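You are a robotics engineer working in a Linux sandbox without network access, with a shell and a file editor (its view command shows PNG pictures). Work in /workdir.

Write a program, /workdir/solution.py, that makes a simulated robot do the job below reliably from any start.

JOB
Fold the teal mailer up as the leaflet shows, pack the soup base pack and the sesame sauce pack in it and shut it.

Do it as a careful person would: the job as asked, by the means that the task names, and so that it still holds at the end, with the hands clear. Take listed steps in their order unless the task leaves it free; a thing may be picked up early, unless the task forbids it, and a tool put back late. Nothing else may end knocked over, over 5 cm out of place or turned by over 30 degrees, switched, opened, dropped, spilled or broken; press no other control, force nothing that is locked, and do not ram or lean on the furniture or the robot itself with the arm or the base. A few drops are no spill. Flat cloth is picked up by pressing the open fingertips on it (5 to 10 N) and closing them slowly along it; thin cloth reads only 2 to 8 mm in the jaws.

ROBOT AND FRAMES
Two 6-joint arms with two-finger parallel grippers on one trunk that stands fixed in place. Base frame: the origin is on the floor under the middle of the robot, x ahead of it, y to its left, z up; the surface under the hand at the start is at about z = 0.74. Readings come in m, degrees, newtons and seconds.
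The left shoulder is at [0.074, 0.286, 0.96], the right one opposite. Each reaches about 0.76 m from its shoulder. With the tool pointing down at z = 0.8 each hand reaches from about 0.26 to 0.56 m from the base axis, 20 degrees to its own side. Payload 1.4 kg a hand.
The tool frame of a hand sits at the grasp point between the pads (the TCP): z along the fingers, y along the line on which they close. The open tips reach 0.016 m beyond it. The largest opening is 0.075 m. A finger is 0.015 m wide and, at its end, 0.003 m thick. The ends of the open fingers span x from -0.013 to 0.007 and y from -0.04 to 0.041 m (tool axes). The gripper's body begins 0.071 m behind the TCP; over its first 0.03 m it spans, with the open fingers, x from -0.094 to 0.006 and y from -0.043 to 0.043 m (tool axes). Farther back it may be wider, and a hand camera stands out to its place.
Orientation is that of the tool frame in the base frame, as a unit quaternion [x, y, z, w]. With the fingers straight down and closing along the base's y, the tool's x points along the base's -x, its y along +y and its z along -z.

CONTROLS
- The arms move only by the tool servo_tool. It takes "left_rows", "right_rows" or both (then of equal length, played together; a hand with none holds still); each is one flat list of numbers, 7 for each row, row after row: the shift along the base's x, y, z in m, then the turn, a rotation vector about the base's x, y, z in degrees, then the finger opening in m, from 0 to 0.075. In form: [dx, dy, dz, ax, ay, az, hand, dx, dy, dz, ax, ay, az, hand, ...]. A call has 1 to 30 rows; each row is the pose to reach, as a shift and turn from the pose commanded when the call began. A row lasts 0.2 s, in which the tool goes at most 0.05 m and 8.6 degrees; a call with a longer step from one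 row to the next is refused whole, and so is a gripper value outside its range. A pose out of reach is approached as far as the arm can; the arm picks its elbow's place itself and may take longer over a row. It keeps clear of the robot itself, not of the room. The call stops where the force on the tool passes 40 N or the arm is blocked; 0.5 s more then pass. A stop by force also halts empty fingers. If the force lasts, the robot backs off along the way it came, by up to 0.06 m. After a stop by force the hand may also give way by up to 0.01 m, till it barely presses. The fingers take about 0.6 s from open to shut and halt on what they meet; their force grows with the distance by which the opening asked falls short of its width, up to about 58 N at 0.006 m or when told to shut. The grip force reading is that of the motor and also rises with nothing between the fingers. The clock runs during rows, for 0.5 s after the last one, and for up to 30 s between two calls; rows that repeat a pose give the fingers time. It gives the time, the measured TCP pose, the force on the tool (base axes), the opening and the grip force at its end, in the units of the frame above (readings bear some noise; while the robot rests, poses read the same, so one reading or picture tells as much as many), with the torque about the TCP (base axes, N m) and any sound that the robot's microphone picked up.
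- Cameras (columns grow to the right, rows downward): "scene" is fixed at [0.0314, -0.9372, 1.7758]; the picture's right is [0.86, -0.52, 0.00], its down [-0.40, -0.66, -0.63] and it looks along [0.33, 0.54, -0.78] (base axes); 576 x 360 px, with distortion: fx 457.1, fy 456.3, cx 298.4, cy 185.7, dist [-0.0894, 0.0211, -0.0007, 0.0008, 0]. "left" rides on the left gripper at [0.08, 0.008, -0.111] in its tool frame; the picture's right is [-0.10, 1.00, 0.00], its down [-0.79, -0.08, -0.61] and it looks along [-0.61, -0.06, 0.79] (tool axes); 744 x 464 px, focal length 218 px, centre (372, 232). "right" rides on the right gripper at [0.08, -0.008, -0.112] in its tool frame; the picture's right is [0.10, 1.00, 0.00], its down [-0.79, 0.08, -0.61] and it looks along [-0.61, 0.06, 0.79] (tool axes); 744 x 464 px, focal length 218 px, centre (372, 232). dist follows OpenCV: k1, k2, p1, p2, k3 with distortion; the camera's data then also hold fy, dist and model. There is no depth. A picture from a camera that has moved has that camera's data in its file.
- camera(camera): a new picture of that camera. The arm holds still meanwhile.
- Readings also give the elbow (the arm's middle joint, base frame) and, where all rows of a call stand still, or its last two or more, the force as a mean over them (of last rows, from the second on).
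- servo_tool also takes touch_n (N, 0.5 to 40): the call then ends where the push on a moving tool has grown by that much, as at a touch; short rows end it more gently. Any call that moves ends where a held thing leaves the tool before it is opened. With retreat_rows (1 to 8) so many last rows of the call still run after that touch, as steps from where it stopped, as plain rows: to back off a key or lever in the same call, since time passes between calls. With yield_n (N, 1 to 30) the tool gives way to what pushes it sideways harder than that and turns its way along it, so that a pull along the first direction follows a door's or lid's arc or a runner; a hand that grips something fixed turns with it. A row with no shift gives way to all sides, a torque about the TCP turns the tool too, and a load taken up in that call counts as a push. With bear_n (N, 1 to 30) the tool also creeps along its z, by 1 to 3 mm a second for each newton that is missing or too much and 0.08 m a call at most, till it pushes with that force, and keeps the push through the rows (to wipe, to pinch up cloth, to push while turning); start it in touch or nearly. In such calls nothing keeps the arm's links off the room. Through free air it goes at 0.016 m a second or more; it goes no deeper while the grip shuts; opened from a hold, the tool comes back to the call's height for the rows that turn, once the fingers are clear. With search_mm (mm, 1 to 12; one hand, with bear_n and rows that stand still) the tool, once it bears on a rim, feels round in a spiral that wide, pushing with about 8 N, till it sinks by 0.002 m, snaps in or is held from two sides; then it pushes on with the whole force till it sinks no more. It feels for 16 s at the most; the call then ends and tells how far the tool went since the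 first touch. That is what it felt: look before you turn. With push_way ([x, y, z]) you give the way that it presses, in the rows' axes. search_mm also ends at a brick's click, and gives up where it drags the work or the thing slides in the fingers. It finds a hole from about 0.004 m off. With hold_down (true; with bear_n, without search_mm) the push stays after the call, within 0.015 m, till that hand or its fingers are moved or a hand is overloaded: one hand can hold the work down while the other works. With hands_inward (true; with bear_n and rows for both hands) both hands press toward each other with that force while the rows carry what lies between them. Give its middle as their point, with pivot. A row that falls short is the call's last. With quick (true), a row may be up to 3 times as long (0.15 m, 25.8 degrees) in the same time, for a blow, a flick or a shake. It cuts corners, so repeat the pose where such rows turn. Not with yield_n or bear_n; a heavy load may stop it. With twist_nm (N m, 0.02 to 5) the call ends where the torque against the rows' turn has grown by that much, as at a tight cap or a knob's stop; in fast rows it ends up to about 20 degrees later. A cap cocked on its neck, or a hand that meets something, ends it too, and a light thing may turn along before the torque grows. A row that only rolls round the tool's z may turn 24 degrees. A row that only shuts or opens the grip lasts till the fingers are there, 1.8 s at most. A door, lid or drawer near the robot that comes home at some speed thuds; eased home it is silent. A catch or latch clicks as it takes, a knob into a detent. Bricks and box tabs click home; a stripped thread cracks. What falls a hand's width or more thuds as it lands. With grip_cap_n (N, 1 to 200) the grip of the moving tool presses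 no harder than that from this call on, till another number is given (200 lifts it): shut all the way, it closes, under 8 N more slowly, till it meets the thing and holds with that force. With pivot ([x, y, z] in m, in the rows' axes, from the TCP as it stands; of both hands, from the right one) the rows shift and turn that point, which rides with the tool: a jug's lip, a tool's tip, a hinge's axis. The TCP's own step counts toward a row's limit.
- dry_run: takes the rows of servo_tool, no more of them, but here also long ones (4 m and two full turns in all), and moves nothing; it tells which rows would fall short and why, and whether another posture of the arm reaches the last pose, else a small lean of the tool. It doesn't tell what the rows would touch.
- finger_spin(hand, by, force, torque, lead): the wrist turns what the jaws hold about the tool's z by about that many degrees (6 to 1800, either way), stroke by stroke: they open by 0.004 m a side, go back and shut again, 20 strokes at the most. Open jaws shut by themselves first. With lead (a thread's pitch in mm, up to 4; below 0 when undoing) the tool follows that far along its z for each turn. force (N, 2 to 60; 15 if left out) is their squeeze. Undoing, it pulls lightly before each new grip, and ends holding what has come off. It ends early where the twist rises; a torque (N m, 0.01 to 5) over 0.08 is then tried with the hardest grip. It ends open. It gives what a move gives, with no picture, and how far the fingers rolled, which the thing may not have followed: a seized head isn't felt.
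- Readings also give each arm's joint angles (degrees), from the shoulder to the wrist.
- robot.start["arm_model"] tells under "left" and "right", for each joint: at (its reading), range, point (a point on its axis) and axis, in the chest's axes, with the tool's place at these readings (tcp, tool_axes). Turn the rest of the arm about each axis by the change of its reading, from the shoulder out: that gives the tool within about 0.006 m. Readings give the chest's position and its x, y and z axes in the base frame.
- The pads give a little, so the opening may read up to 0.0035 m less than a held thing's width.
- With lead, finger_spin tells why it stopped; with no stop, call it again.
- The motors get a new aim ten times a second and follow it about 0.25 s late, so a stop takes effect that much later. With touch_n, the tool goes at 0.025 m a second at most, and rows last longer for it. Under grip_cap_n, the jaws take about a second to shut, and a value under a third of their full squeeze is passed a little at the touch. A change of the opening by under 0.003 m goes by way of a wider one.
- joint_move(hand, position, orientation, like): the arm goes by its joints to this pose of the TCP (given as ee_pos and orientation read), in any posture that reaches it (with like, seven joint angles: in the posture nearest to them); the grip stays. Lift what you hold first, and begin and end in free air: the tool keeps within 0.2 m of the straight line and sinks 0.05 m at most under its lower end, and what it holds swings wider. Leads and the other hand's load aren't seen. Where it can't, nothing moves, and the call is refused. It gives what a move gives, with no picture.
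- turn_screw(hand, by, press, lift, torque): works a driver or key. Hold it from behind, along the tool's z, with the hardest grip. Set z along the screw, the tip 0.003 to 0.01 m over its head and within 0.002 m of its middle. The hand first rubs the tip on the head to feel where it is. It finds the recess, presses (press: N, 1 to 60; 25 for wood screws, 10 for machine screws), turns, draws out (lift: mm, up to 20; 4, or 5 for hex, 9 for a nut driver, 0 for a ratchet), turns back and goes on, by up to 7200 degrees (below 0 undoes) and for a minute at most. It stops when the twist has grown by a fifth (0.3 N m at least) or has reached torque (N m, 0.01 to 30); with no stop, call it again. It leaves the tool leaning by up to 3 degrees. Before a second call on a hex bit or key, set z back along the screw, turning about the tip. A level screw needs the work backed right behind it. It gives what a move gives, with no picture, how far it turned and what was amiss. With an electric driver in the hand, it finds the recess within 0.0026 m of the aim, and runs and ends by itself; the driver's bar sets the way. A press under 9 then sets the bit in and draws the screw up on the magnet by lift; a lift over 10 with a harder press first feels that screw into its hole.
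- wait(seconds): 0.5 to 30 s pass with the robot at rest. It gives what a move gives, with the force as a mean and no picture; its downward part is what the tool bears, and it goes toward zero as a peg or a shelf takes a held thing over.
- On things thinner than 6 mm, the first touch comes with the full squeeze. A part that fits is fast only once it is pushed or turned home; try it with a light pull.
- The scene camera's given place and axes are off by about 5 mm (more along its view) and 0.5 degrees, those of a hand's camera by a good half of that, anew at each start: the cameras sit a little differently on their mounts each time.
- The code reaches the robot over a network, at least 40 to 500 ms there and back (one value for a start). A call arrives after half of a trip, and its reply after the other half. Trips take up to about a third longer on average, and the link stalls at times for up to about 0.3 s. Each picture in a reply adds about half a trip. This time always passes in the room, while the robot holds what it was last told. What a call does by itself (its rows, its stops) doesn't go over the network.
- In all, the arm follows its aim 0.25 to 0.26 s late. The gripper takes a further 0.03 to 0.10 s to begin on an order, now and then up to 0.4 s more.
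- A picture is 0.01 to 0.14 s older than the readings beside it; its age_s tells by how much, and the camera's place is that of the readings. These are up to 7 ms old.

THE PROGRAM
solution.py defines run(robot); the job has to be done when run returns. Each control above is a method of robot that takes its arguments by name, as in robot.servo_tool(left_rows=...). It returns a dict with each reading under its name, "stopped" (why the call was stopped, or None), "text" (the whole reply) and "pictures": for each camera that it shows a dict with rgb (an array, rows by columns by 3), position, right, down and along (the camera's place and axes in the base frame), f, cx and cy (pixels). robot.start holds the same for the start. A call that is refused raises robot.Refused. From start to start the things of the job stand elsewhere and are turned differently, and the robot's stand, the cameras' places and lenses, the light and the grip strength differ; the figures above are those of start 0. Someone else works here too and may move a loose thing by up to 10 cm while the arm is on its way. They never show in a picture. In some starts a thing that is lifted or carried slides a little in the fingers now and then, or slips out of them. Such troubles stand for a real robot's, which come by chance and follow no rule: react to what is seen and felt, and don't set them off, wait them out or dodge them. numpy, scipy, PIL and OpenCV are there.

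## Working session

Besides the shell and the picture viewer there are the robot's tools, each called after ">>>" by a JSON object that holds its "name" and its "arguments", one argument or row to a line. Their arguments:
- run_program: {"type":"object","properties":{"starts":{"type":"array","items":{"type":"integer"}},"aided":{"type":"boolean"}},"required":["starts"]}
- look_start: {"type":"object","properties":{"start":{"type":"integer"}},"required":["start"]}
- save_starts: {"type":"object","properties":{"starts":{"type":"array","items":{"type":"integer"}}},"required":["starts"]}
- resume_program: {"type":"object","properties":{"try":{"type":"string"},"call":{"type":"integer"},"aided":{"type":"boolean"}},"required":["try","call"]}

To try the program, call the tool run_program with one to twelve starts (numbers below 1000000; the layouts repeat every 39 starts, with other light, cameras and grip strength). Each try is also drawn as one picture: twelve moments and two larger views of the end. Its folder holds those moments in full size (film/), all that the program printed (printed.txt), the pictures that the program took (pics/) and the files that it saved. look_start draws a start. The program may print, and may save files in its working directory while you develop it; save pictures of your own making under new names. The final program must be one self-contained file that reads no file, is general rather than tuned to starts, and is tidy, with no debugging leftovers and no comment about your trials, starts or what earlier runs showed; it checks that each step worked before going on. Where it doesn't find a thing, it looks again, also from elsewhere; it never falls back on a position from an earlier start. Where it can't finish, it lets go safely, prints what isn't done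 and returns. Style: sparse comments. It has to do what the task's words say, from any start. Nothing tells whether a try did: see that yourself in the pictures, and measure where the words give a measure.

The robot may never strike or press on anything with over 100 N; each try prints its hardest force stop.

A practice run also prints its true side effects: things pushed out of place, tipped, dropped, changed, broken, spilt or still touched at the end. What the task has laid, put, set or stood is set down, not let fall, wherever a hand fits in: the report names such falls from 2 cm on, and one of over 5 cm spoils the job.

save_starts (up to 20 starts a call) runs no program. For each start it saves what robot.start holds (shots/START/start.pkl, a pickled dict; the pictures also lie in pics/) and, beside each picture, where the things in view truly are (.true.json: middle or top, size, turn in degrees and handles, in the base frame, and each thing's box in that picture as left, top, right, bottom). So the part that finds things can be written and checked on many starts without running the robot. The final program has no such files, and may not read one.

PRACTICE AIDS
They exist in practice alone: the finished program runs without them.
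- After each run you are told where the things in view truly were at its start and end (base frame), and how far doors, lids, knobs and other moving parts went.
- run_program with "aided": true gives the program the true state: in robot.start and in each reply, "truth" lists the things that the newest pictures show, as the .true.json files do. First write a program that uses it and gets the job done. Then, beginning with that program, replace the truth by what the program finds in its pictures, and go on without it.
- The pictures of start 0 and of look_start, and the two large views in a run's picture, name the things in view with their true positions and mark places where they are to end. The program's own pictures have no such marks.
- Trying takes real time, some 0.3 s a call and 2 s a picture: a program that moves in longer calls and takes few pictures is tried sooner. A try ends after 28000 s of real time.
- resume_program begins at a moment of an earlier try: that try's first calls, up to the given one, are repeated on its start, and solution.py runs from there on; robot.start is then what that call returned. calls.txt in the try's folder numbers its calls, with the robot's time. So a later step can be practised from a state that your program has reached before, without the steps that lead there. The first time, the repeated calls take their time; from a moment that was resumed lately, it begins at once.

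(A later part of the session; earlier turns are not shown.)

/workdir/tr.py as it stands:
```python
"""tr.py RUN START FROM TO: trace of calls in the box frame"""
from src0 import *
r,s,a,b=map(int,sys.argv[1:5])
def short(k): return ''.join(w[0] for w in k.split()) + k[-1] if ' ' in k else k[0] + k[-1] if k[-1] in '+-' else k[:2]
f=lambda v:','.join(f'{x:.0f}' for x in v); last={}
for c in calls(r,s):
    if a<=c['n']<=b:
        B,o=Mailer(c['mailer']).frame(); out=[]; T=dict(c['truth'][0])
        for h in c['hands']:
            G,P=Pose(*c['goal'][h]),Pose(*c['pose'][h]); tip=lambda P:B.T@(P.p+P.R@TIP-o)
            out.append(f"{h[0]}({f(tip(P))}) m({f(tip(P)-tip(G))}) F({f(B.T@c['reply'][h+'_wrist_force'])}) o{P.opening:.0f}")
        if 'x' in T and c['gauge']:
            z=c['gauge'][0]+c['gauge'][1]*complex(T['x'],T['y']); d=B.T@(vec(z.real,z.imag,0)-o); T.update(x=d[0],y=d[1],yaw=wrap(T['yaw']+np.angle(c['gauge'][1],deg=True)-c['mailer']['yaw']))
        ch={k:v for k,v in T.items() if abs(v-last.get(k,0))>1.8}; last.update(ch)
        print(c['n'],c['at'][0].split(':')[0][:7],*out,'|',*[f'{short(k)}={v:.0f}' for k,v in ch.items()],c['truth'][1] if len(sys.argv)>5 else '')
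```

```bash
cd /workdir; cat src/b_mailer.py src/c_motion.py; python3 tr.py 79 123 605 624 | cut -c1-200
```

```text
CARD = 3.0
WALL_Y, LID_Y, TUCK_Y, FRONT_EDGE = 51.5, 110.5, 210.0, -109.7
EAR_X, WING_X, WING_EDGE = 85.0, 77.0, 126.2
OUTER_X, TOP_X, INNER_X, FLAP_EDGE = 88.5, 147.4, 154.2, 209.7
MARK = {1: "+", -1: "-"}
ROLLED = {"outer": 90, "top": 82, "inner": 98, "front ear": 91, "back ear": 91}
Panel = namedtuple("Panel", "parent hinge outward outline")


def make_panels():
    """The panels of the flat blank, parents first. A name ends in + on the right side and in - on the left."""
    def both(half):
        return half + [(-x, y) for x, y in half[::-1] if x]

    middle = {
        "floor": (None, (0, WALL_Y), (0, -1), both([(OUTER_X, -WALL_Y), (OUTER_X, WALL_Y)])),
        "front": ("floor", (0, -WALL_Y), (0, -1), both([(0, -99), (5.5, -100.2), (9.1, -104.7), (10.4, FRONT_EDGE),
                                                        (EAR_X, FRONT_EDGE), (EAR_X, -WALL_Y)])),
        "back": ("floor", (0, WALL_Y), (0, 1), both([(EAR_X, WALL_Y), (EAR_X, LID_Y)])),
        "lid": ("back", (0, LID_Y), (0, 1), both([(WING_X, LID_Y), (WING_X, TUCK_Y)])),
        "tuck": ("lid", (0, TUCK_Y), (0, 1), both([(72.4, TUCK_Y), (72.4, 240.7), (68.1, 252), (59.9, 259.2),
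                                                   (51, 261.5)])),
    }
    ear = [(EAR_X, 54.5), (126.6, 54.8), (131.6, 57), (131.6, 92), (106.7, 106.4), (EAR_X, 107.8)]
    right = {
        "front ear": ("front", (EAR_X, 0), [(x, -y) for x, y in ear[::-1]]),
        "back ear": ("back", (EAR_X, 0), ear),
        "wing": ("lid", (WING_X, 0), [(WING_X, 112), (88.9, 114.6), (99.3, 120.6), (110.8, 131.7),
                                      (WING_EDGE, 153.1), (WING_EDGE, 185.2), (WING_X, 202.5)]),
        "outer": ("floor", (OUTER_X, 0), [(OUTER_X, -51.7), (TOP_X, -53), (TOP_X, 53), (OUTER_X, 51.7)]),
        "top": ("outer", (TOP_X, 0), [(TOP_X, -49), (INNER_X, -48.7), (INNER_X, 48.7), (TOP_X, 49)]),
        "inner": ("top", (INNER_X, 0), [(INNER_X, -48.7), (FLAP_EDGE, -46), (FLAP_EDGE, 46), (INNER_X, 48.7)]),
    }
    panels = {name: Panel(parent, vec(*hinge, CARD / 2), vec(*outward, 0), vec(*outline))
              for name, (parent, hinge, outward, outline) in middle.items()}
    for s, mark in MARK.items():
        for name, (parent, hinge, outline) in right.items():
            panels[name + mark] = Panel(parent + mark * (parent in right), vec(s * hinge[0], 0, CARD / 2),
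                                        vec(s, 0, 0), vec(*outline[::s]) * (s, 1))
    return panels


PANELS = make_panels()


def folded(angles):
    """For each panel, the rotation and shift that take it from the flat blank to its place in the box frame."""
    frames = {None: (np.eye(3), np.zeros(3))}
    for name, panel in PANELS.items():
        R, t = frames[panel.parent]
        x, y, _ = panel.outward * angles.get(name, 0.0)
        fold = rot("x", y) if y else rot("y", -x)
        frames[name] = R @ fold, t + R @ (panel.hinge - fold @ panel.hinge)
    return frames


def spot(name, point, angles):
    """Where a point of the flat blank lies once its panel is folded."""
    R, t = folded(angles)[name]
    return R @ point + t


class Mailer(dict):
    """The mailer's pose (x, y, z, yaw, pitch, roll) and the fold of each panel; what is not named is zero."""

    def __missing__(self, key):
        return 0.0

    def but(self, changes):
        return Mailer({**self, **changes})

    def plus(self, keys, steps):
        return self.but({key: self[key] + step for key, step in zip(keys, steps)})

    def frame(self):
        R = rot("z", self["yaw"]) @ rot("x", self["pitch"]) @ rot("y", self["roll"])
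        return R, vec(self["x"], self["y"], self["z"])

    def frames(self):
        (B, origin), local = self.frame(), folded(self)
        R, t = map(np.array, zip(*(local[name] for name in PANELS)))
        return B @ R, t @ B.T + origin

    def polygons(self):
        return [panel.outline @ R[:, :2].T + R[:, 2] * CARD / 2 + t
                for panel, R, t in zip(PANELS.values(), *self.frames())]

    def rocked(self, tipped):
        """The mailer resting on its floor or, tipped, on its back wall and lid."""
        return self.but(dict(floor=tipped * self["back"]))

    def stances(self):
        """The shapes that it may have taken by itself: a shut lid may spring up, a half-raised back may tip it."""
        if self["lid"] > 70:
            return [self, self.but(dict(lid=52, tuck=25))]
        return [self.rocked(False), self.rocked(True)] if 10 < self["back"] < 45 else [self]

    def curl(self, s):
        return self["top" + MARK[s]] + self["inner" + MARK[s]]

    def place(self):
        return complex(self["x"], self["y"]), self["yaw"]

    def placed(self, z, yaw):
        return self.but(dict(x=z.real, y=z.imag, yaw=yaw))


def dots(polygons):
    """Points strewn over convex polygons."""
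    points = []
    for polygon, scale in product(polygons, (1, 0.7, 0.35)):
        ring = scale * polygon + (1 - scale) * (polygon.min(0) + polygon.max(0)) / 2
        points += [np.linspace(a, b, 2 + int(np.linalg.norm(b - a) / 14))[1:] for a, b in zip(ring, np.roll(ring, 1, 0))]
    return np.concatenate(points)


class Hands:
    """Moves both hands through true world poses."""

    def __init__(self, robot):
        self.robot, self.reply, self.carrying, self.heard = robot, robot.start, False, ""
        self.arms = {name: Arm(name) for name in SIDE}
        self.sent, self.goal, self.trim, self.arrivals, self.resting = {}, {}, {}, {}, 0.0
        for name in SIDE:
            self.forget(name, min(WIDE, self.opening(name)))

    def read(self, name):
        return Pose(1000 * np.array(self.reply[name + "_ee_pos"]) - TABLE,
                    Rotation.from_quat(self.reply[name + "_orientation"]).as_matrix())

    def angles(self, name):
        return np.delete(np.array(self.reply[name + "_joint angles"], float), 2)

    def opening(self, name):
        return 1000 * self.reply[name + "_opening"]

    def pose(self, name):
        push = self.goal[name][3:]
        return Pose(*self.arms[name].tool(self.angles(name), push), self.opening(name), *push)

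    def forget(self, name, opening):
        """Takes the pose that the hand has as the commanded one."""
        self.sent[name] = self.read(name)
        self.goal[name] = Pose(*self.arms[name].tool(self.angles(name)), opening)
        self.trim[name], self.arrivals[name] = np.zeros(3), 0

    def anchor(self, name):
        """A stop leaves the commanded pose unsure. On average, moves through free air end on it."""
        self.arrivals[name] += 1
        self.sent[name] = blend(self.sent[name], self.read(name), 1 / self.arrivals[name])

    def plan(self, paths, step, swing):
        """Splits the hands' paths, waypoint by waypoint, into an equal number of short steps."""
        def steps(a, b):
            return max(stride(a, b, step, swing),
                       np.linalg.norm(b.force - a.force) / 2 + np.linalg.norm(b.torque - a.torque) / 0.3)

        plans = {name: [self.goal[name]] for name in paths}
        for k in range(max(map(len, paths.values()))):
            legs = {name: plans[name][-1:] + self.arms[name].sweep(plans[name][-1], path[min(k, len(path) - 1)])
                    for name, path in paths.items()}
            count = int(np.ceil(max(1, *((len(leg) - 1) * max(map(steps, leg, leg[1:])) for leg in legs.values()))))
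            for name, leg in legs.items():
                for t in np.linspace(0, len(leg) - 1, count + 1)[1:-1]:
                    plans[name].append(blend(leg[int(t)], leg[int(t) + 1], t % 1))
                plans[name].append(leg[-1])
        return {name: plan[1:] for name, plan in plans.items()}

    def rows(self, plans, step):
        """The command for each step of the plans, with more rows where a step would be too long for one."""
        rows = {name: [(self.sent[name], None)] for name in plans}
        for goals in zip(*plans.values()):
            steps = {}
            for name, goal in zip(plans, goals):
                arm = self.arms[name]
                q = arm.limited(arm.aim(goal._replace(p=goal.p + self.trim[name])))
                steps[name] = rows[name][-1][0], Pose(*arm.chain(q)[:2]), goal
            count = 1 + int(max(stride(a, b, min(48, 1.4 * step), 8.4) for a, b, _ in steps.values()))
            for name, (a, b, goal) in steps.items():
                rows[name] += [(blend(a, b, (k + 1) / count), goal) for k in range(count)]
        return {name: row[1:] for name, row in rows.items()}

    def move(self, paths, step=30.0, swing=7.0, rest=0, **options):
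        """Plays a list of poses for each hand that is named."""
        for name, path in paths.items():
            if not self.reaches(name, path, -5):
                raise Failed(f"the {name} hand cannot reach that far")
        rows = self.rows({name: plan + plan[-1:] * rest for name, plan in self.plan(paths, step, swing).items()}, step)
        bearing = {name: [goal] for name, goal in self.goal.items() if goal.force.any()}
        while any(rows.values()):
            if self.send({name: todo[:30] for name, todo in rows.items()}, options):
                rows = {name: todo[30:] for name, todo in rows.items()}
                continue
            let_go = re.search(r"row (\d+).*held thing left", self.reply["text"])
            if not let_go or self.carrying:
                raise Failed(self.reply["stopped"] or "a pose was out of reach")
            plans = {name: [goal for _, goal in todo[int(let_go[1]) - 1:]] for name, todo in rows.items()}
            count = max(map(len, plans.values()))
            rows = self.rows({**{name: goal * count for name, goal in bearing.items()}, **plans}, step)

    def go(self, name, *poses, **options):
        self.move({name: list(poses)}, **options)

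    def grip(self, name, opening, rest=3, **options):
        self.go(name, self.goal[name]._replace(opening=opening), rest=rest, **options)

    def wait(self, seconds):
        self.reply = self.robot.wait(seconds=seconds)

    def come_to_rest(self):
        """Waits until the soft arms have stopped swinging."""
        for _ in range(8):
            before, self.resting = self.resting, vec(*map(self.angles, SIDE))
            if np.abs(self.resting - before).max() < 0.25:
                break
            self.wait(0.5)

    def reaches(self, name, poses, margin):
        arm = self.arms[name]
        return all(arm.slack(arm.aim(pose)) > margin for pose in poses)

    def send(self, batch, options):
        flat = {}
        for name, rows in batch.items():
            p, R = self.sent[name][:2]
            flat[name + "_rows"] = [float(x) for row, goal in rows for x in
                                    (*(row.p - p) / 1000, *rotvec(row.R @ R.T), np.clip(goal.opening, 0, WIDE) / 1000)]
        self.reply = self.robot.servo_tool(**flat, **options)
        self.heard += "".join(re.findall("heard.*", self.reply["text"]))
        stopped = bool(self.reply["stopped"]) or "out of reach" in self.reply["text"]
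        for name, rows in batch.items():
            self.sent[name], self.goal[name] = rows[-1]
        for name in SIDE if self.reply["stopped"] else batch if stopped else ():
            self.forget(name, self.goal[name].opening)
        return not stopped

    def miss(self, name):
        pose, goal = self.pose(name), self.goal[name]
        return pose.p + pose.R @ TIP - goal.p - goal.R @ TIP

    def settle(self, name):
        """Works off what the joints' friction leaves of a move through free air."""
        for _ in range(3):
            if np.linalg.norm(self.miss(name)) < 1:
                break
            self.trim[name] = np.clip(self.trim[name] - 0.9 * self.miss(name), -6, 6)
            self.go(name, self.goal[name])

    def insist(self, name):
        """Pushes harder while the hand stays short of its goal."""
        for _ in range(2):
            goal = self.goal[name]
            if self.miss(name) @ unit(goal.force) < -4:
                self.go(name, goal._replace(force=1.3 * goal.force), step=6)

    def eased(self, name, pose):
        """The pose with no more force than the soft arm gives within its lead over the tool."""
        arm = self.arms[name]
        lead = np.linalg.norm(arm.chain(arm.aim(pose))[0] - arm.chain(arm.joints(pose))[0])
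        return pose._replace(force=pose.force * min(1, 88 / lead))

    def rise(self, name, height):
        pose = Pose(*self.goal[name][:3])
        self.go(name, pose, pose._replace(p=pose.p + (0, 0, height)))
606 enter r(3,55,203) m(0,0,1) F(1,-2,-0) o46 l(-428,-134,191) m(2,3,1) F(-0,-0,2) o74 | tu=72 w+=87 w-=87 t+=80 ba=87 t-=81 be+=89 i+=100 o+=90 be-=89 i-=98 
607 shut_li r(3,51,177) m(0,-1,1) F(1,-3,-0) o46 | 
608 settle r(3,51,177) m(0,-1,1) F(2,-1,0) o46 | 
609 settle r(3,52,177) m(-0,0,0) F(0,-0,-1) o46 | 
610 shut_li r(2,40,146) m(-1,-6,-3) F(-1,1,3) o40 | tu=112 li=5 
611 shut_li r(3,-32,91) m(-0,-2,-5) F(1,-0,2) o28 | li=62 fr=84 fe+=89 ba=91 fe-=89 
612 shut_li r(1,-36,71) m(-2,2,1) F(2,-2,5) o32 | y=3 tu=105 li=75 
613 shut_li r(2,-44,74) m(-1,3,-1) F(1,-2,2) o33 | tu=94 li=82 w-=89 
614 shut_li r(2,-44,61) m(-1,4,-2) F(1,-4,12) o33 | tu=88 li=91 
616 shut_li r(4,-47,155) m(1,1,-6) F(-1,1,0) o33 | 
617 enter l(-191,-26,150) m(-1,-0,0) F(1,-2,1) o74 r(192,-12,150) m(1,2,0) F(-1,0,1) o75 | o-=90 
621 enter l(-122,-54,224) m(2,0,-1) F(1,6,1) o74 r(126,-46,224) m(-0,0,-1) F(1,-2,-2) o75 | 
```

```bash
cd /workdir; cat src/j_job.py; ./lb 79 | sed -E 's/\{[^}]*\}//g; s/\[L[^]]*tilt2[0-9]\]//g; s/[0-9]+:(calibrate|pack_i|ears-?1|back|crease|tuck|wing-?1)//g; s/ +/ /g' | cut -c1-900
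```

```text
class Job(Mover):
    """The steps in their order, each repeated until the pictures show that it is done."""

    # Good places for the mailer: at first turned so that the arms face its front and back, later its sides.
    SLANTED, SQUARE = (375 - 22j, -134), (405 - 45j, -94)

    def __init__(self, robot):
        super().__init__(robot)
        self.packed, self.undone = [], ""

    def back_off(self):
        """Lets go of what the hands press or pinch, and draws them back."""
        self.carrying = False
        for name in SIDE:
            try:
                p, R, opening = self.goal[name][:3]
                self.go(name, Pose(p, R, opening), Pose(p, R, min(WIDE, self.opening(name) + 30)), rest=3, grip_cap_n=200)
                self.go(name, backed(self.goal[name], 70))
            except (Failed, self.robot.Refused):
                continue

    def until(self, what, done, action, check=None, tries=5):
        self.undone = what
        for _ in range(tries):
            for part in filter(None, (action, check)) if not done() else ():
                try:
                    part()
                except (Failed, self.robot.Refused) as trouble:
                    print(f"Trying to {what}: {trouble}")
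                    self.back_off()
        if not done():
            raise Failed("it did not work in several tries")

    def find_mailer(self):
        self.mailer, share = find_blank(self.survey(self.random.uniform(-60, 60)))
        if share < 0.4:
            raise Failed("no flat blank is in sight")
        self.calibrate()

    def shove_blank(self, place):
        """The first push of a plan that takes the flat blank to a place. Returns whether there is one."""
        start, goal = ((z, spin(yaw)) for z, yaw in (self.mailer.place(), place))
        for z, e, (shifts, turns, track) in Shoves(self.table, map(corners, self.packs.values())).search(start, goal):
            self.shove(z + e * track)
            self.mailer = self.mailer.placed(z + e * shifts[-1], np.angle(e * turns[-1], deg=True))
            return True
        return False

    def unparked(self):
        return [name for name in PACK_IS_YELLOW if name not in self.packs or self.packs[name].place.imag > self.PARKED]

    def park_pack(self):
        self.find_packs()
        for name in sorted(self.unparked(), key=lambda name: abs(self.packs[name].place + 300j))[:1]:
            self.ferry(name)

    def better_place(self, fold, ideal):
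        return Rehearsal(self, fold, ideal).better_place(self.mailer.place())

    def fold(self, what, fold, ideal, done, ranges):
        """One fold of the mailer, which is first moved if the hands cannot do it where it is."""
        def action():
            place = self.mailer["lid"] < 20 and self.better_place(fold, ideal)
            if place and self.mailer["front"] > 45:
                self.drag(*place)
                self.look_all(ranges)
            elif place and self.shove_blank(place):
                return
            fold(self)

        self.until(what, done, action, partial(self.look_all, ranges))

    def look_all(self, ranges):
        walls = (80, 95) if self.locked else (0, 100)
        self.look(dict(back=walls, front=walls, **ranges))
        self.mailer.update({name + MARK[s]: fold for s in self.locked for name, fold in ROLLED.items()})

    def past(self, angle, *names):
        return lambda: all(self.mailer[name] > angle for name in names)

    def pack(self, name):
        def action():
            self.find_packs()
            self.pack_in(name, len(self.packed))

        def done():
            pack, whole = find_pack(self.views, name, CARD + PACK_SIZE[2] * len(self.packed))
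            if whole and abs(pack.place - self.mailer.place()[0]) < 35:
                self.packs[name] = pack
                return True

        self.until(f"put the {name} in", done, action, partial(self.look_all, {}))
        self.packed.append(name)

    def prepare(self):
        self.until("find the mailer", lambda: self.rounds, self.find_mailer, partial(self.look, {}, 1), 3)

    def clear(self):
        self.until("set the packs aside", lambda: not self.unparked(), self.park_pack, tries=16)

    def bring(self):
        arrived = []

        def action():
            place = self.better_place(Folder.raise_front, self.SLANTED)
            if not place or not self.shove_blank(place):
                arrived.append(place)

        self.look({}, 1)
        self.until("bring the blank between the arms", lambda: arrived, action, partial(self.look, {}, 1), 30)

    def tune(self):
        self.until("calibrate the arms", lambda: self.rounds[1:], self.calibrate, partial(self.look, {}), 3)

    def front(self):
        self.fold("raise the front wall", Folder.raise_front, self.SLANTED, self.past(45, "front"), {})

    def crease(self):
        self.fold("crease the front wall", Folder.crease_front, self.SLANTED, self.past(72, "front"), {})

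    def back(self):
        self.fold("raise the back wall", Folder.raise_back, self.SLANTED, self.past(58, "back"), {})

    def ears(self, s):
        ears = dict.fromkeys(("front ear" + MARK[s], "back ear" + MARK[s]), (0, 110))
        self.fold("fold the ears in", partial(Folder.fold_ears, s=s), self.SQUARE, self.past(65, *ears), ears)

    def side(self, s):
        self.fold("roll the side walls over", partial(Folder.roll_side, s=s), self.SQUARE, lambda: s in self.locked,
                  {name + MARK[s]: (0, 100) for name in ("outer", "top", "inner")})

    def tuck(self):
        self.fold("bend the tuck flap", Folder.bend_tuck, self.SQUARE, self.past(60, "tuck"), dict(tuck=(0, 110)))

    def wing(self, s):
        wing = {"wing" + MARK[s]: (0, 120)}
        self.fold("bend the wings", partial(Folder.bend_wing, s=s), self.SQUARE, self.past(83, *wing), wing)

    def shut(self):
        self.fold("shut the lid", Folder.shut_lid, self.SQUARE, self.past(84, "lid"), dict(lid=(0, 92), tuck=(0, 110)))

    def steps(self):
        return [self.prepare, self.clear, self.bring, self.tune, self.front, self.crease, self.back,
                *(partial(step, s) for step in (self.ears, self.side) for s in MARK),
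                *(partial(self.pack, name) for name in PACK_IS_YELLOW), self.tuck,
                *(partial(self.wing, s) for s in MARK), self.shut]


def run(robot):
    job = Job(robot)
    try:
        for step in job.steps():
            step()
    except (Failed, robot.Refused) as trouble:
        job.back_off()
        print(f"Not done: could not {job.undone} ({trouble}); the steps after that are left undone too.")
    else:
        print("The mailer is folded, packed and shut.")
start117 88:pick 107:pick . . . . . 250:front 294:drag 327:drag 387:side1 * 418:side-1 * 449:pick 476:pick 587:lid <DONE 605 time 1206.3 cpu 58>
start120 88:pick 105:pick 122:pick 139:pick . . . . . . . . 306:front 375:drag 433:side1 * 466:side-1 * 497:pick 523:pick 634:lid <DONE 654 time 1377.9 cpu 57>
start123 90:pick 109:pick 126:pick . . . . . . 279:front 342:drag 402:side1 * 434:side-1 * 468:pick 493:pick 605:lid <DONE 624 time 1358.4 cpu 54>
start126 89:pick 106:pick 124:pick . . . . . . 273:front 300:drag 349:drag 408:side1 * 440:side-1 * 470:pick <soup base pack has been moved> 502:pick 527:pick 641:lid <DONE 659 time 1420.8 cpu 60>
start128 88:pick 106:pick 121:pick . . . . 254:front 320:drag 380:side1 * 412:side-1 * 443:pick 471:pick 579:lid <DONE 597 time 1215.4 cpu 54>
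start131 88:pick 107:rake 122:pick 141:pick . . . 266:front 293:drag 346:drag 404:side1 * 436:side-1 * 467:pick 492:pick 605:lid <!! 612 ['stopped in row 15 (right hand): held thing left tool; commanded pose is now measured one']> 626:lid 649:lid <a flap caught on rim> 670:lid <QUIT>
start132 89:pick <sesame sauce pack has been moved> 113:pick 130:pick 149:pick 164:pick . . . . 297:front 342:drag 376:drag 434:side1 * 467:side-1 * 501:pick 526:pick 640:lid <!! 646 ['stopped in row 9 (right hand): held thing left tool; commanded pose is now measured one']> <DONE 659 time 1263.0 cpu 58>
start138 88:pick 105:pick . . 219:front 254:drag 306:drag 366:side1 * 396:side-1 * 427:pick 454:pick 563:lid <!! 571 ['stopped in row 1 (right hand): held thing left tool; commanded pose is now measured one']> <DONE 584 time 1285.5 cpu 54>
start144 88:pick 108:pick . . . . 241:front 291:drag 322:drag 380:side1 * 411:side-1 * 445:pick 471:pick 581:lid <DONE 599 time 1200.2 cpu 56>
start146 88:pick 107:pick 124:pick 141:pick <!! 152 ['stopped in row 13 (right hand): held thing left tool; commanded pose is now measured one']> <stopped in row 13 (right hand): held thing left tool; commanded pose is now measured one> 167:pick . . . 289:front 319:drag 369:drag 429:side1 * 460:side-1 * 491:pick 517:pick <!! 529 ['stopped in row 11 (right hand): held thing left tool; commanded pose is now measured one']> <stopped in row 11 (right hand): held thing left tool; commanded pose is now measured one> 552:pick <!! 563 ['stopped in row 8 (right hand): held thing left tool; commanded pose is now measured one']> <stopped in row 8 (right hand): held thing left tool; commanded pose is now measured one> 586:pick 699:lid <!! 705 ['stopped in row 18 (right hand): held thing left tool; commanded pose is now measured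 one']> <!! 707 ['stopped in row 9 (right hand): held thing left tool; co
start150 90:pick 107:pick 124:pick . . . . . . 275:front 337:drag 374:drag 412:side1 * 443:side-1 * 477:pick 502:pick <sesame sauce pack has been moved> 534:pick 617:drag 665:lid <!! 672 ['stopped in row 4 (right hand): held thing left tool; commanded pose is now measured one']> <DONE 686 time 1263.2 cpu 59>
start155 88:pick 106:pick <sesame sauce pack lies elsewhere> 114:pick . . . 237:front 289:drag 322:drag 380:side1 * 413:side-1 * 446:pick 471:pick 581:lid <DONE 600 time 1161.2 cpu 54>
```

```bash
cd /workdir; cat src0.py dev.py; ls runs | cut -c1-3 | uniq -c | tail -12
```

```text
import glob,pickle,time,sys
from tools import save,grid,lab,start,truth
for _f in sorted(glob.glob('/workdir/src/*.py')): exec(compile(open(_f).read(),_f,'exec'))
np.set_printoptions(suppress=True,precision=2,linewidth=200)
def qs(r,h): return np.delete(np.array(r[h+'_joint angles'],float),2)
def camR(c):
    U,_,V=np.linalg.svd(np.array([c['right'],c['down'],c['along']]).T); return U@V
def mkview(A,h,r,last):
    c=r['pictures'][h]
    pose=(c['position']*1000-TABLE,camR(c)) if h=='scene' else A[h].camera(qs(last,h))
    v=View(c,pose,[P for k in A for P in A[k].parts(Pose(*A[k].tool(qs(last,k)),1000*last[k+'_opening']))[k==h:]]); v.rgb=c['rgb']; return v
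NAMES={'front wall':'front','back wall':'back','lid':'lid','tuck flap':'tuck'}
for w,m in (('right','+'),('left','-')): NAMES.update({f'{w} front ear':'front ear'+m,f'{w} back ear':'back ear'+m,f'{w} lid wing':'wing'+m,f'{w} outer wall':'outer'+m,f'{w} wall top':'top'+m,f'{w} inner wall':'inner'+m})
def true_mailer(T,old={}):
    m=Mailer(old)
    for t in T or []:
        if t['name']=='teal mailer': m.update(x=t['centre'][0]*1000,y=t['centre'][1]*1000,yaw=t['yaw'])
        elif t['name'][12:] in NAMES and 'now' in t: m[NAMES[t['name'][12:]]]=t['now']
    return m
def draw(T,v,m,crop=True,k=2):
    im=cv2.resize(np.clip(v.rgb*(0.5+0.8*v.free[...,None]),0,255).astype(np.uint8),None,fx=k,fy=k)
    i,uv,n,L=T.edges(v,m)
    for p,c in zip(uv,T.crease[i]): cv2.circle(im,tuple(((p+.5)*k*16-8).astype(int).tolist()),16,(255,255,0) if c else (255,0,0),-1,cv2.LINE_AA,4)
    if crop and len(uv):
        a=np.maximum((uv.min(0)-20)*k,0).astype(int); b=((uv.max(0)+20)*k).astype(int); im=im[a[1]:b[1],a[0]:b[0]]
        f=min(1.3,520/im.shape[1],420/im.shape[0]); im=cv2.resize(im,None,fx=f,fy=f,interpolation=cv2.INTER_AREA)
    return im[::-1,::-1]
def rundir(r,s): return f'/workdir/runs/{int(r):03d}_start{s}/'
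def load(r,s): return pickle.load(open(rundir(r,s)+'log.pkl','rb'))
def calls(r,s): return pickle.load(open(rundir(r,s)+'calls.pkl','rb'))['calls']
def pic(l): return cv2.imdecode(l[1]['rgb'],1)
def view_of(l):
    A={h:Arm(h) for h in SIDE}
    for h in SIDE: A[h].errors=l[5][h]
    h,c,last=l[0],dict(l[1],rgb=pic(l)),l[3]
    pose=(c['position']*1000-TABLE,camR(c)) if h=='scene' else A[h].camera(qs(last,h))
    v=View(c,pose,[P for k in A for P in A[k].parts(Pose(*A[k].tool(qs(last,k)),1000*last[k+'_opening']))[k==h:]]); v.rgb=c['rgb']; return v


import base64, pickle, traceback, zlib, time as _time
np.set_printoptions(suppress=True, precision=1, linewidth=200)
LOG, LOOKS, SNAPS, CALLS = [], [], [], []
def say(*a, **k):
    with open('log.txt', 'a') as f: f.write(' '.join(map(str, a)) + '\n')
print = lambda *a: say('  PRINT', *a)
NAMES = {'front wall': 'front', 'back wall': 'back', 'lid': 'lid', 'tuck flap': 'tuck'}
for w, m in (('right', '+'), ('left', '-')): NAMES.update({f'{w} front ear': 'front ear' + m, f'{w} back ear': 'back ear' + m, f'{w} lid wing': 'wing' + m, f'{w} outer wall': 'outer' + m, f'{w} wall top': 'top' + m, f'{w} inner wall': 'inner' + m})
def short(k): return ''.join(w[0] for w in k.split()) + k[-1] if ' ' in k else k[0] + k[-1] if k[-1] in '+-' else k[:2]
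def true_state(things):
    T = {t['name']: t for t in things or []}; m = Mailer()
    if 'teal mailer' in T:
        t = T['teal mailer']; A = [(0, 0)]; Bb = [t['centre'][:2]]
        for n, xy in (('back wall', (0, 51.5)), ('front wall', (0, -51.5)), ('left outer wall', (-88.5, 0)), ('right outer wall', (88.5, 0))):
            if 'teal mailer ' + n in T: A.append(xy); Bb.append(T['teal mailer ' + n]['pivot'][:2])
        A = [(x, 51.5 + (y - 51.5) * cos(t['tilt'])) for x, y in A]
        a = np.array(A) @ [1, 1j]; c = np.array(Bb) @ [1000, 1000j]
        z = ((c - c.mean()) * np.conj(a - a.mean())).sum() + (3300 if t['tilt'] < 4 else 1) * np.exp(1j * np.radians(t['yaw'])); z /= abs(z); o = c.mean() - z * a.mean()
        m.update(x=o.real, y=o.imag, yaw=np.angle(z, deg=True), tilt=t['tilt'], floor=t['tilt'] * (t['tilt'] > 3))
    for n, t in T.items():
        if n[12:] in NAMES and 'now' in t: m[NAMES[n[12:]]] = t['now']
    return m, {n[:4]: (round(1000 * t['centre'][0]), round(1000 * t['centre'][1]), round(1000 * t['centre'][2] - 740), round(t['yaw']), t['tilt']) for n, t in T.items() if n.endswith('pack') and 'goal' not in n}
class Spy:
    def __init__(s, robot): s.r = robot; s.start = robot.start; s.Refused = robot.Refused; s.last = robot.start; s.n = STATE.get('n', 0); s.truth = robot.start.get('truth')
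    def __getattr__(s, name):
        def call(**kw):
            s.n += 1; r = getattr(s.r, name)(**kw); s.truth = r.get('truth')
            if name == 'camera':
                c = dict(r['pictures'][kw['camera']]); c['rgb'] = cv2.imencode('.png', np.asarray(c['rgb'], np.uint8))[1]
                LOG.append([kw['camera'], c, s.truth, {k: v for k, v in s.last.items() if k not in ('pictures', 'truth', 'text')}, s.n])
            elif name != 'dry_run':
                s.last = r
                extra = [l for l in r['text'].split('\n') if l and not l.startswith(('time', 'left_', 'right_', 'chest', 'stops so far', 'left joints', 'right joints'))]
                if extra: say('  !!', s.n, str(extra)[:230])
            return r
        return call
class Quit(Exception): pass
class Dev(Job):
    def send(s, batch, options):
        ok = Job.send(s, batch, options)
        import sys; f = sys._getframe(1); chain = []
        while f and len(chain) < 2:
            if f.f_code.co_name not in ('move', 'go', 'grip', 'wrapped', 'carry'): chain.append(f'{f.f_code.co_name}:{f.f_lineno}')
            f = f.f_back
        CALLS.append(dict(n=s.robot.n, at=chain, hands=list(batch), goal={k: tuple(v) for k, v in s.goal.items()}, pose={k: tuple(s.pose(k)) for k in SIDE}, reply={k: v for k, v in s.reply.items() if k not in ('pictures', 'truth')}, truth=[dict(t) for t in true_state(s.robot.truth)], mailer=dict(s.mailer), gauge=s.__dict__.get('gauge')))
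        return ok
    def view(s, name):
        v = Job.view(s, name); LOG[-1].append({h: a.errors.copy() for h, a in s.arms.items()}); return v
    def look(s, ranges, pairs=2):
        k, before, t0 = len(LOG), dict(s.mailer), _time.process_time(); fit = s.tracker.fit; got = []
        s.tracker.fit = lambda *a, **kw: (got.append(fit(*a, **kw)), got[-1])[1]
        try: Job.look(s, ranges, pairs)
        finally:
            del s.tracker.fit
            T, P = true_state([t for l in LOG[k:] for t in l[2] or []]); m = s.mailer
            if 'x' in T:
                if s.__dict__.get('gauged') != len(s.rounds):
                    g = spin(m['yaw'] - T['yaw']); s.gauge = complex(m['x'], m['y']) - g * complex(T['x'], T['y']), g; s.gauged = len(s.rounds)
                    say('  gauge %.1f %.1f %.1f' % (m['x'] - T['x'], m['y'] - T['y'], m['yaw'] - T['yaw']))
                z = s.gauge[0] + s.gauge[1] * complex(T['x'], T['y']); T.update(x=z.real, y=z.imag, yaw=T['yaw'] + np.angle(s.gauge[1], deg=True))
            LOOKS.append(dict(pics=range(k, len(LOG)), before=before, ranges=ranges, fit=dict(m), truth=dict(T), n=s.robot.n, what=s.undone))
            folds = ' '.join(f"{short(k)}={m[k]:.0f}" + (f"({T[k]:.0f})" if k in T and abs(T[k] - m[k]) > 3 else '') for k in PANELS if (abs(m[k]) > 4 or abs(T[k]) > 4) and not (k[-1] in [MARK[x] for x in s.locked] and 'wing' not in k and k not in ranges))
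            err = (m['x'] - T['x'], m['y'] - T['y'], wrap(m['yaw'] - T['yaw'])) if 'x' in T else (0, 0, 0)
            say(f"  look{len(LOOKS) - 1} {s.robot.n} ({m['x']:.0f},{m['y']:.0f},{m['yaw']:.0f})", 'err(%.1f,%.1f,%.1f)' % err if T else '', folds, 'q', *[f'{g[1]:.2f}' for g in got], f"tilt{T['tilt']}" if T['tilt'] else '')
            if OPT.get('rescue') and T and (max(map(abs, err)) > 5 or any(abs(T[k] - m[k]) > 14 for k in ranges if k in T)):
                say('  RESCUE'); T.pop('tilt', 0); s.mailer = m.but(T)
    def adjust(s, rounds):
        e, m = Job.adjust(s, rounds); say('  misfit', len(m), '%.1f %.1f' % (np.median(m), m.max())); return e, m
    def snapshot(s, k):
        d = {n: v for n, v in s.__dict__.items() if n not in ('robot', 'reply', 'tracker', 'arms', 'views', 'table', 'sent', 'goal', 'mailer', 'packs', 'missed')}; d['rounds'] = [(dict(m), x) for m, x in s.rounds]
        SNAPS.append(pickle.dumps(dict(n=s.robot.n, step=k, d=d, errors={h: a.errors for h, a in s.arms.items()}, table=s.table and {n: np.float16(v) for n, v in s.table.__dict__.items()}, sent={h: tuple(v) for h, v in s.sent.items()}, goal={h: tuple(v) for h, v in s.goal.items()}, mailer=dict(s.mailer), packs={n: tuple(p) for n, p in s.packs.items()})))
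def _wrap(name):
    owner = next(c for c in Job.__mro__ if name in vars(c)); inner = vars(owner)[name]
    def wrapped(s_, *a, **k):
        if isinstance(s_, Dev):
            fmt = lambda x: '(' + ','.join(map(fmt, x)) + ')' if isinstance(x, tuple) else fmt((x[0], x[-1])) if isinstance(x, np.ndarray) else x[:5] if isinstance(x, str) else f'{x:.0f}'
            if name not in ('put_down', 'back_off', 'pick'): s_.snapshot(s_.k)
            say(s_.robot.n, f"t{s_.robot.last['time']:.0f}", name, *map(fmt, (*a, *k.values())), true_state(s_.robot.truth)[1] or '' if name in ('pick', 'rake', 'bend_tuck') else '', fmt(s_.packs[a[0]]) if name in ('pick', 'rake') else '')
            key = s_.k, name; COUNT[key] = COUNT.get(key, 0) + 1
            if COUNT[key] > dict(shove=20, pick=8, put_down=8, rake=4, back_off=5).get(name, OPT.get('tries', 2)) or s_.robot.last['time'] - T0[0] > OPT.get('limit', 9999): say('QUIT'); raise Quit
        return inner(s_, *a, **k)
    setattr(owner, name, wrapped)
COUNT, T0 = {}, [0]
for _n in 'calibrate pick put_down rake shove drag raise_front crease_front raise_back fold_ears roll_side pack_in bend_tuck bend_wing shut_lid back_off'.split(): _wrap(_n)
def run(robot):
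    robot = Spy(robot)
    try:
        if 'left_ee_pos' not in robot.start: robot.start = robot.wait(seconds=0.5)
        if robot.start['time'] == 0: STATE.clear()
        b = Dev(robot); b.k = 0; T0[0] = robot.start['time']
        if STATE:
            b.__dict__.update(STATE['d']); b.mailer = Mailer(STATE['mailer']); b.rounds = [(Mailer(m), x) for m, x in b.rounds]; b.packs = {n: Pack(*p) for n, p in STATE['packs'].items()}
            for h in SIDE: b.arms[h].errors = STATE['errors'][h]; b.sent[h] = Pose(*STATE['sent'][h]); b.goal[h] = Pose(*STATE['goal'][h])
            if STATE['table']: b.table = Floorplan.__new__(Floorplan); b.table.__dict__.update({n: np.float32(v) for n, v in STATE['table'].items()})
        if 'main' in globals(): main(b)
        for k, step in list(enumerate(b.steps()))[STATE.get('step', 0):OPT.get('stop')]:
            b.k = k; step()
        say('DONE', robot.n, 'time', robot.last['time'], 'cpu %.0f' % _time.process_time())
    except Quit: pass
    except Failed as e: say('FAILED', robot.n, b.undone, e)
    except Exception: say('EXC', *[l.strip()[:170] + '\n' for l in traceback.format_exc().split('\n') if l.strip(' ~^')][-9:])
    finally: pickle.dump(dict(log=LOG, looks=LOOKS), open('log.pkl', 'wb')); pickle.dump(dict(snaps=SNAPS, calls=CALLS), open('calls.pkl', 'wb'))
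      1 068
      1 069
      8 070
      2 071
      2 072
     12 073
      1 074
     12 075
     12 076
     12 077
      3 078
     12 079
```

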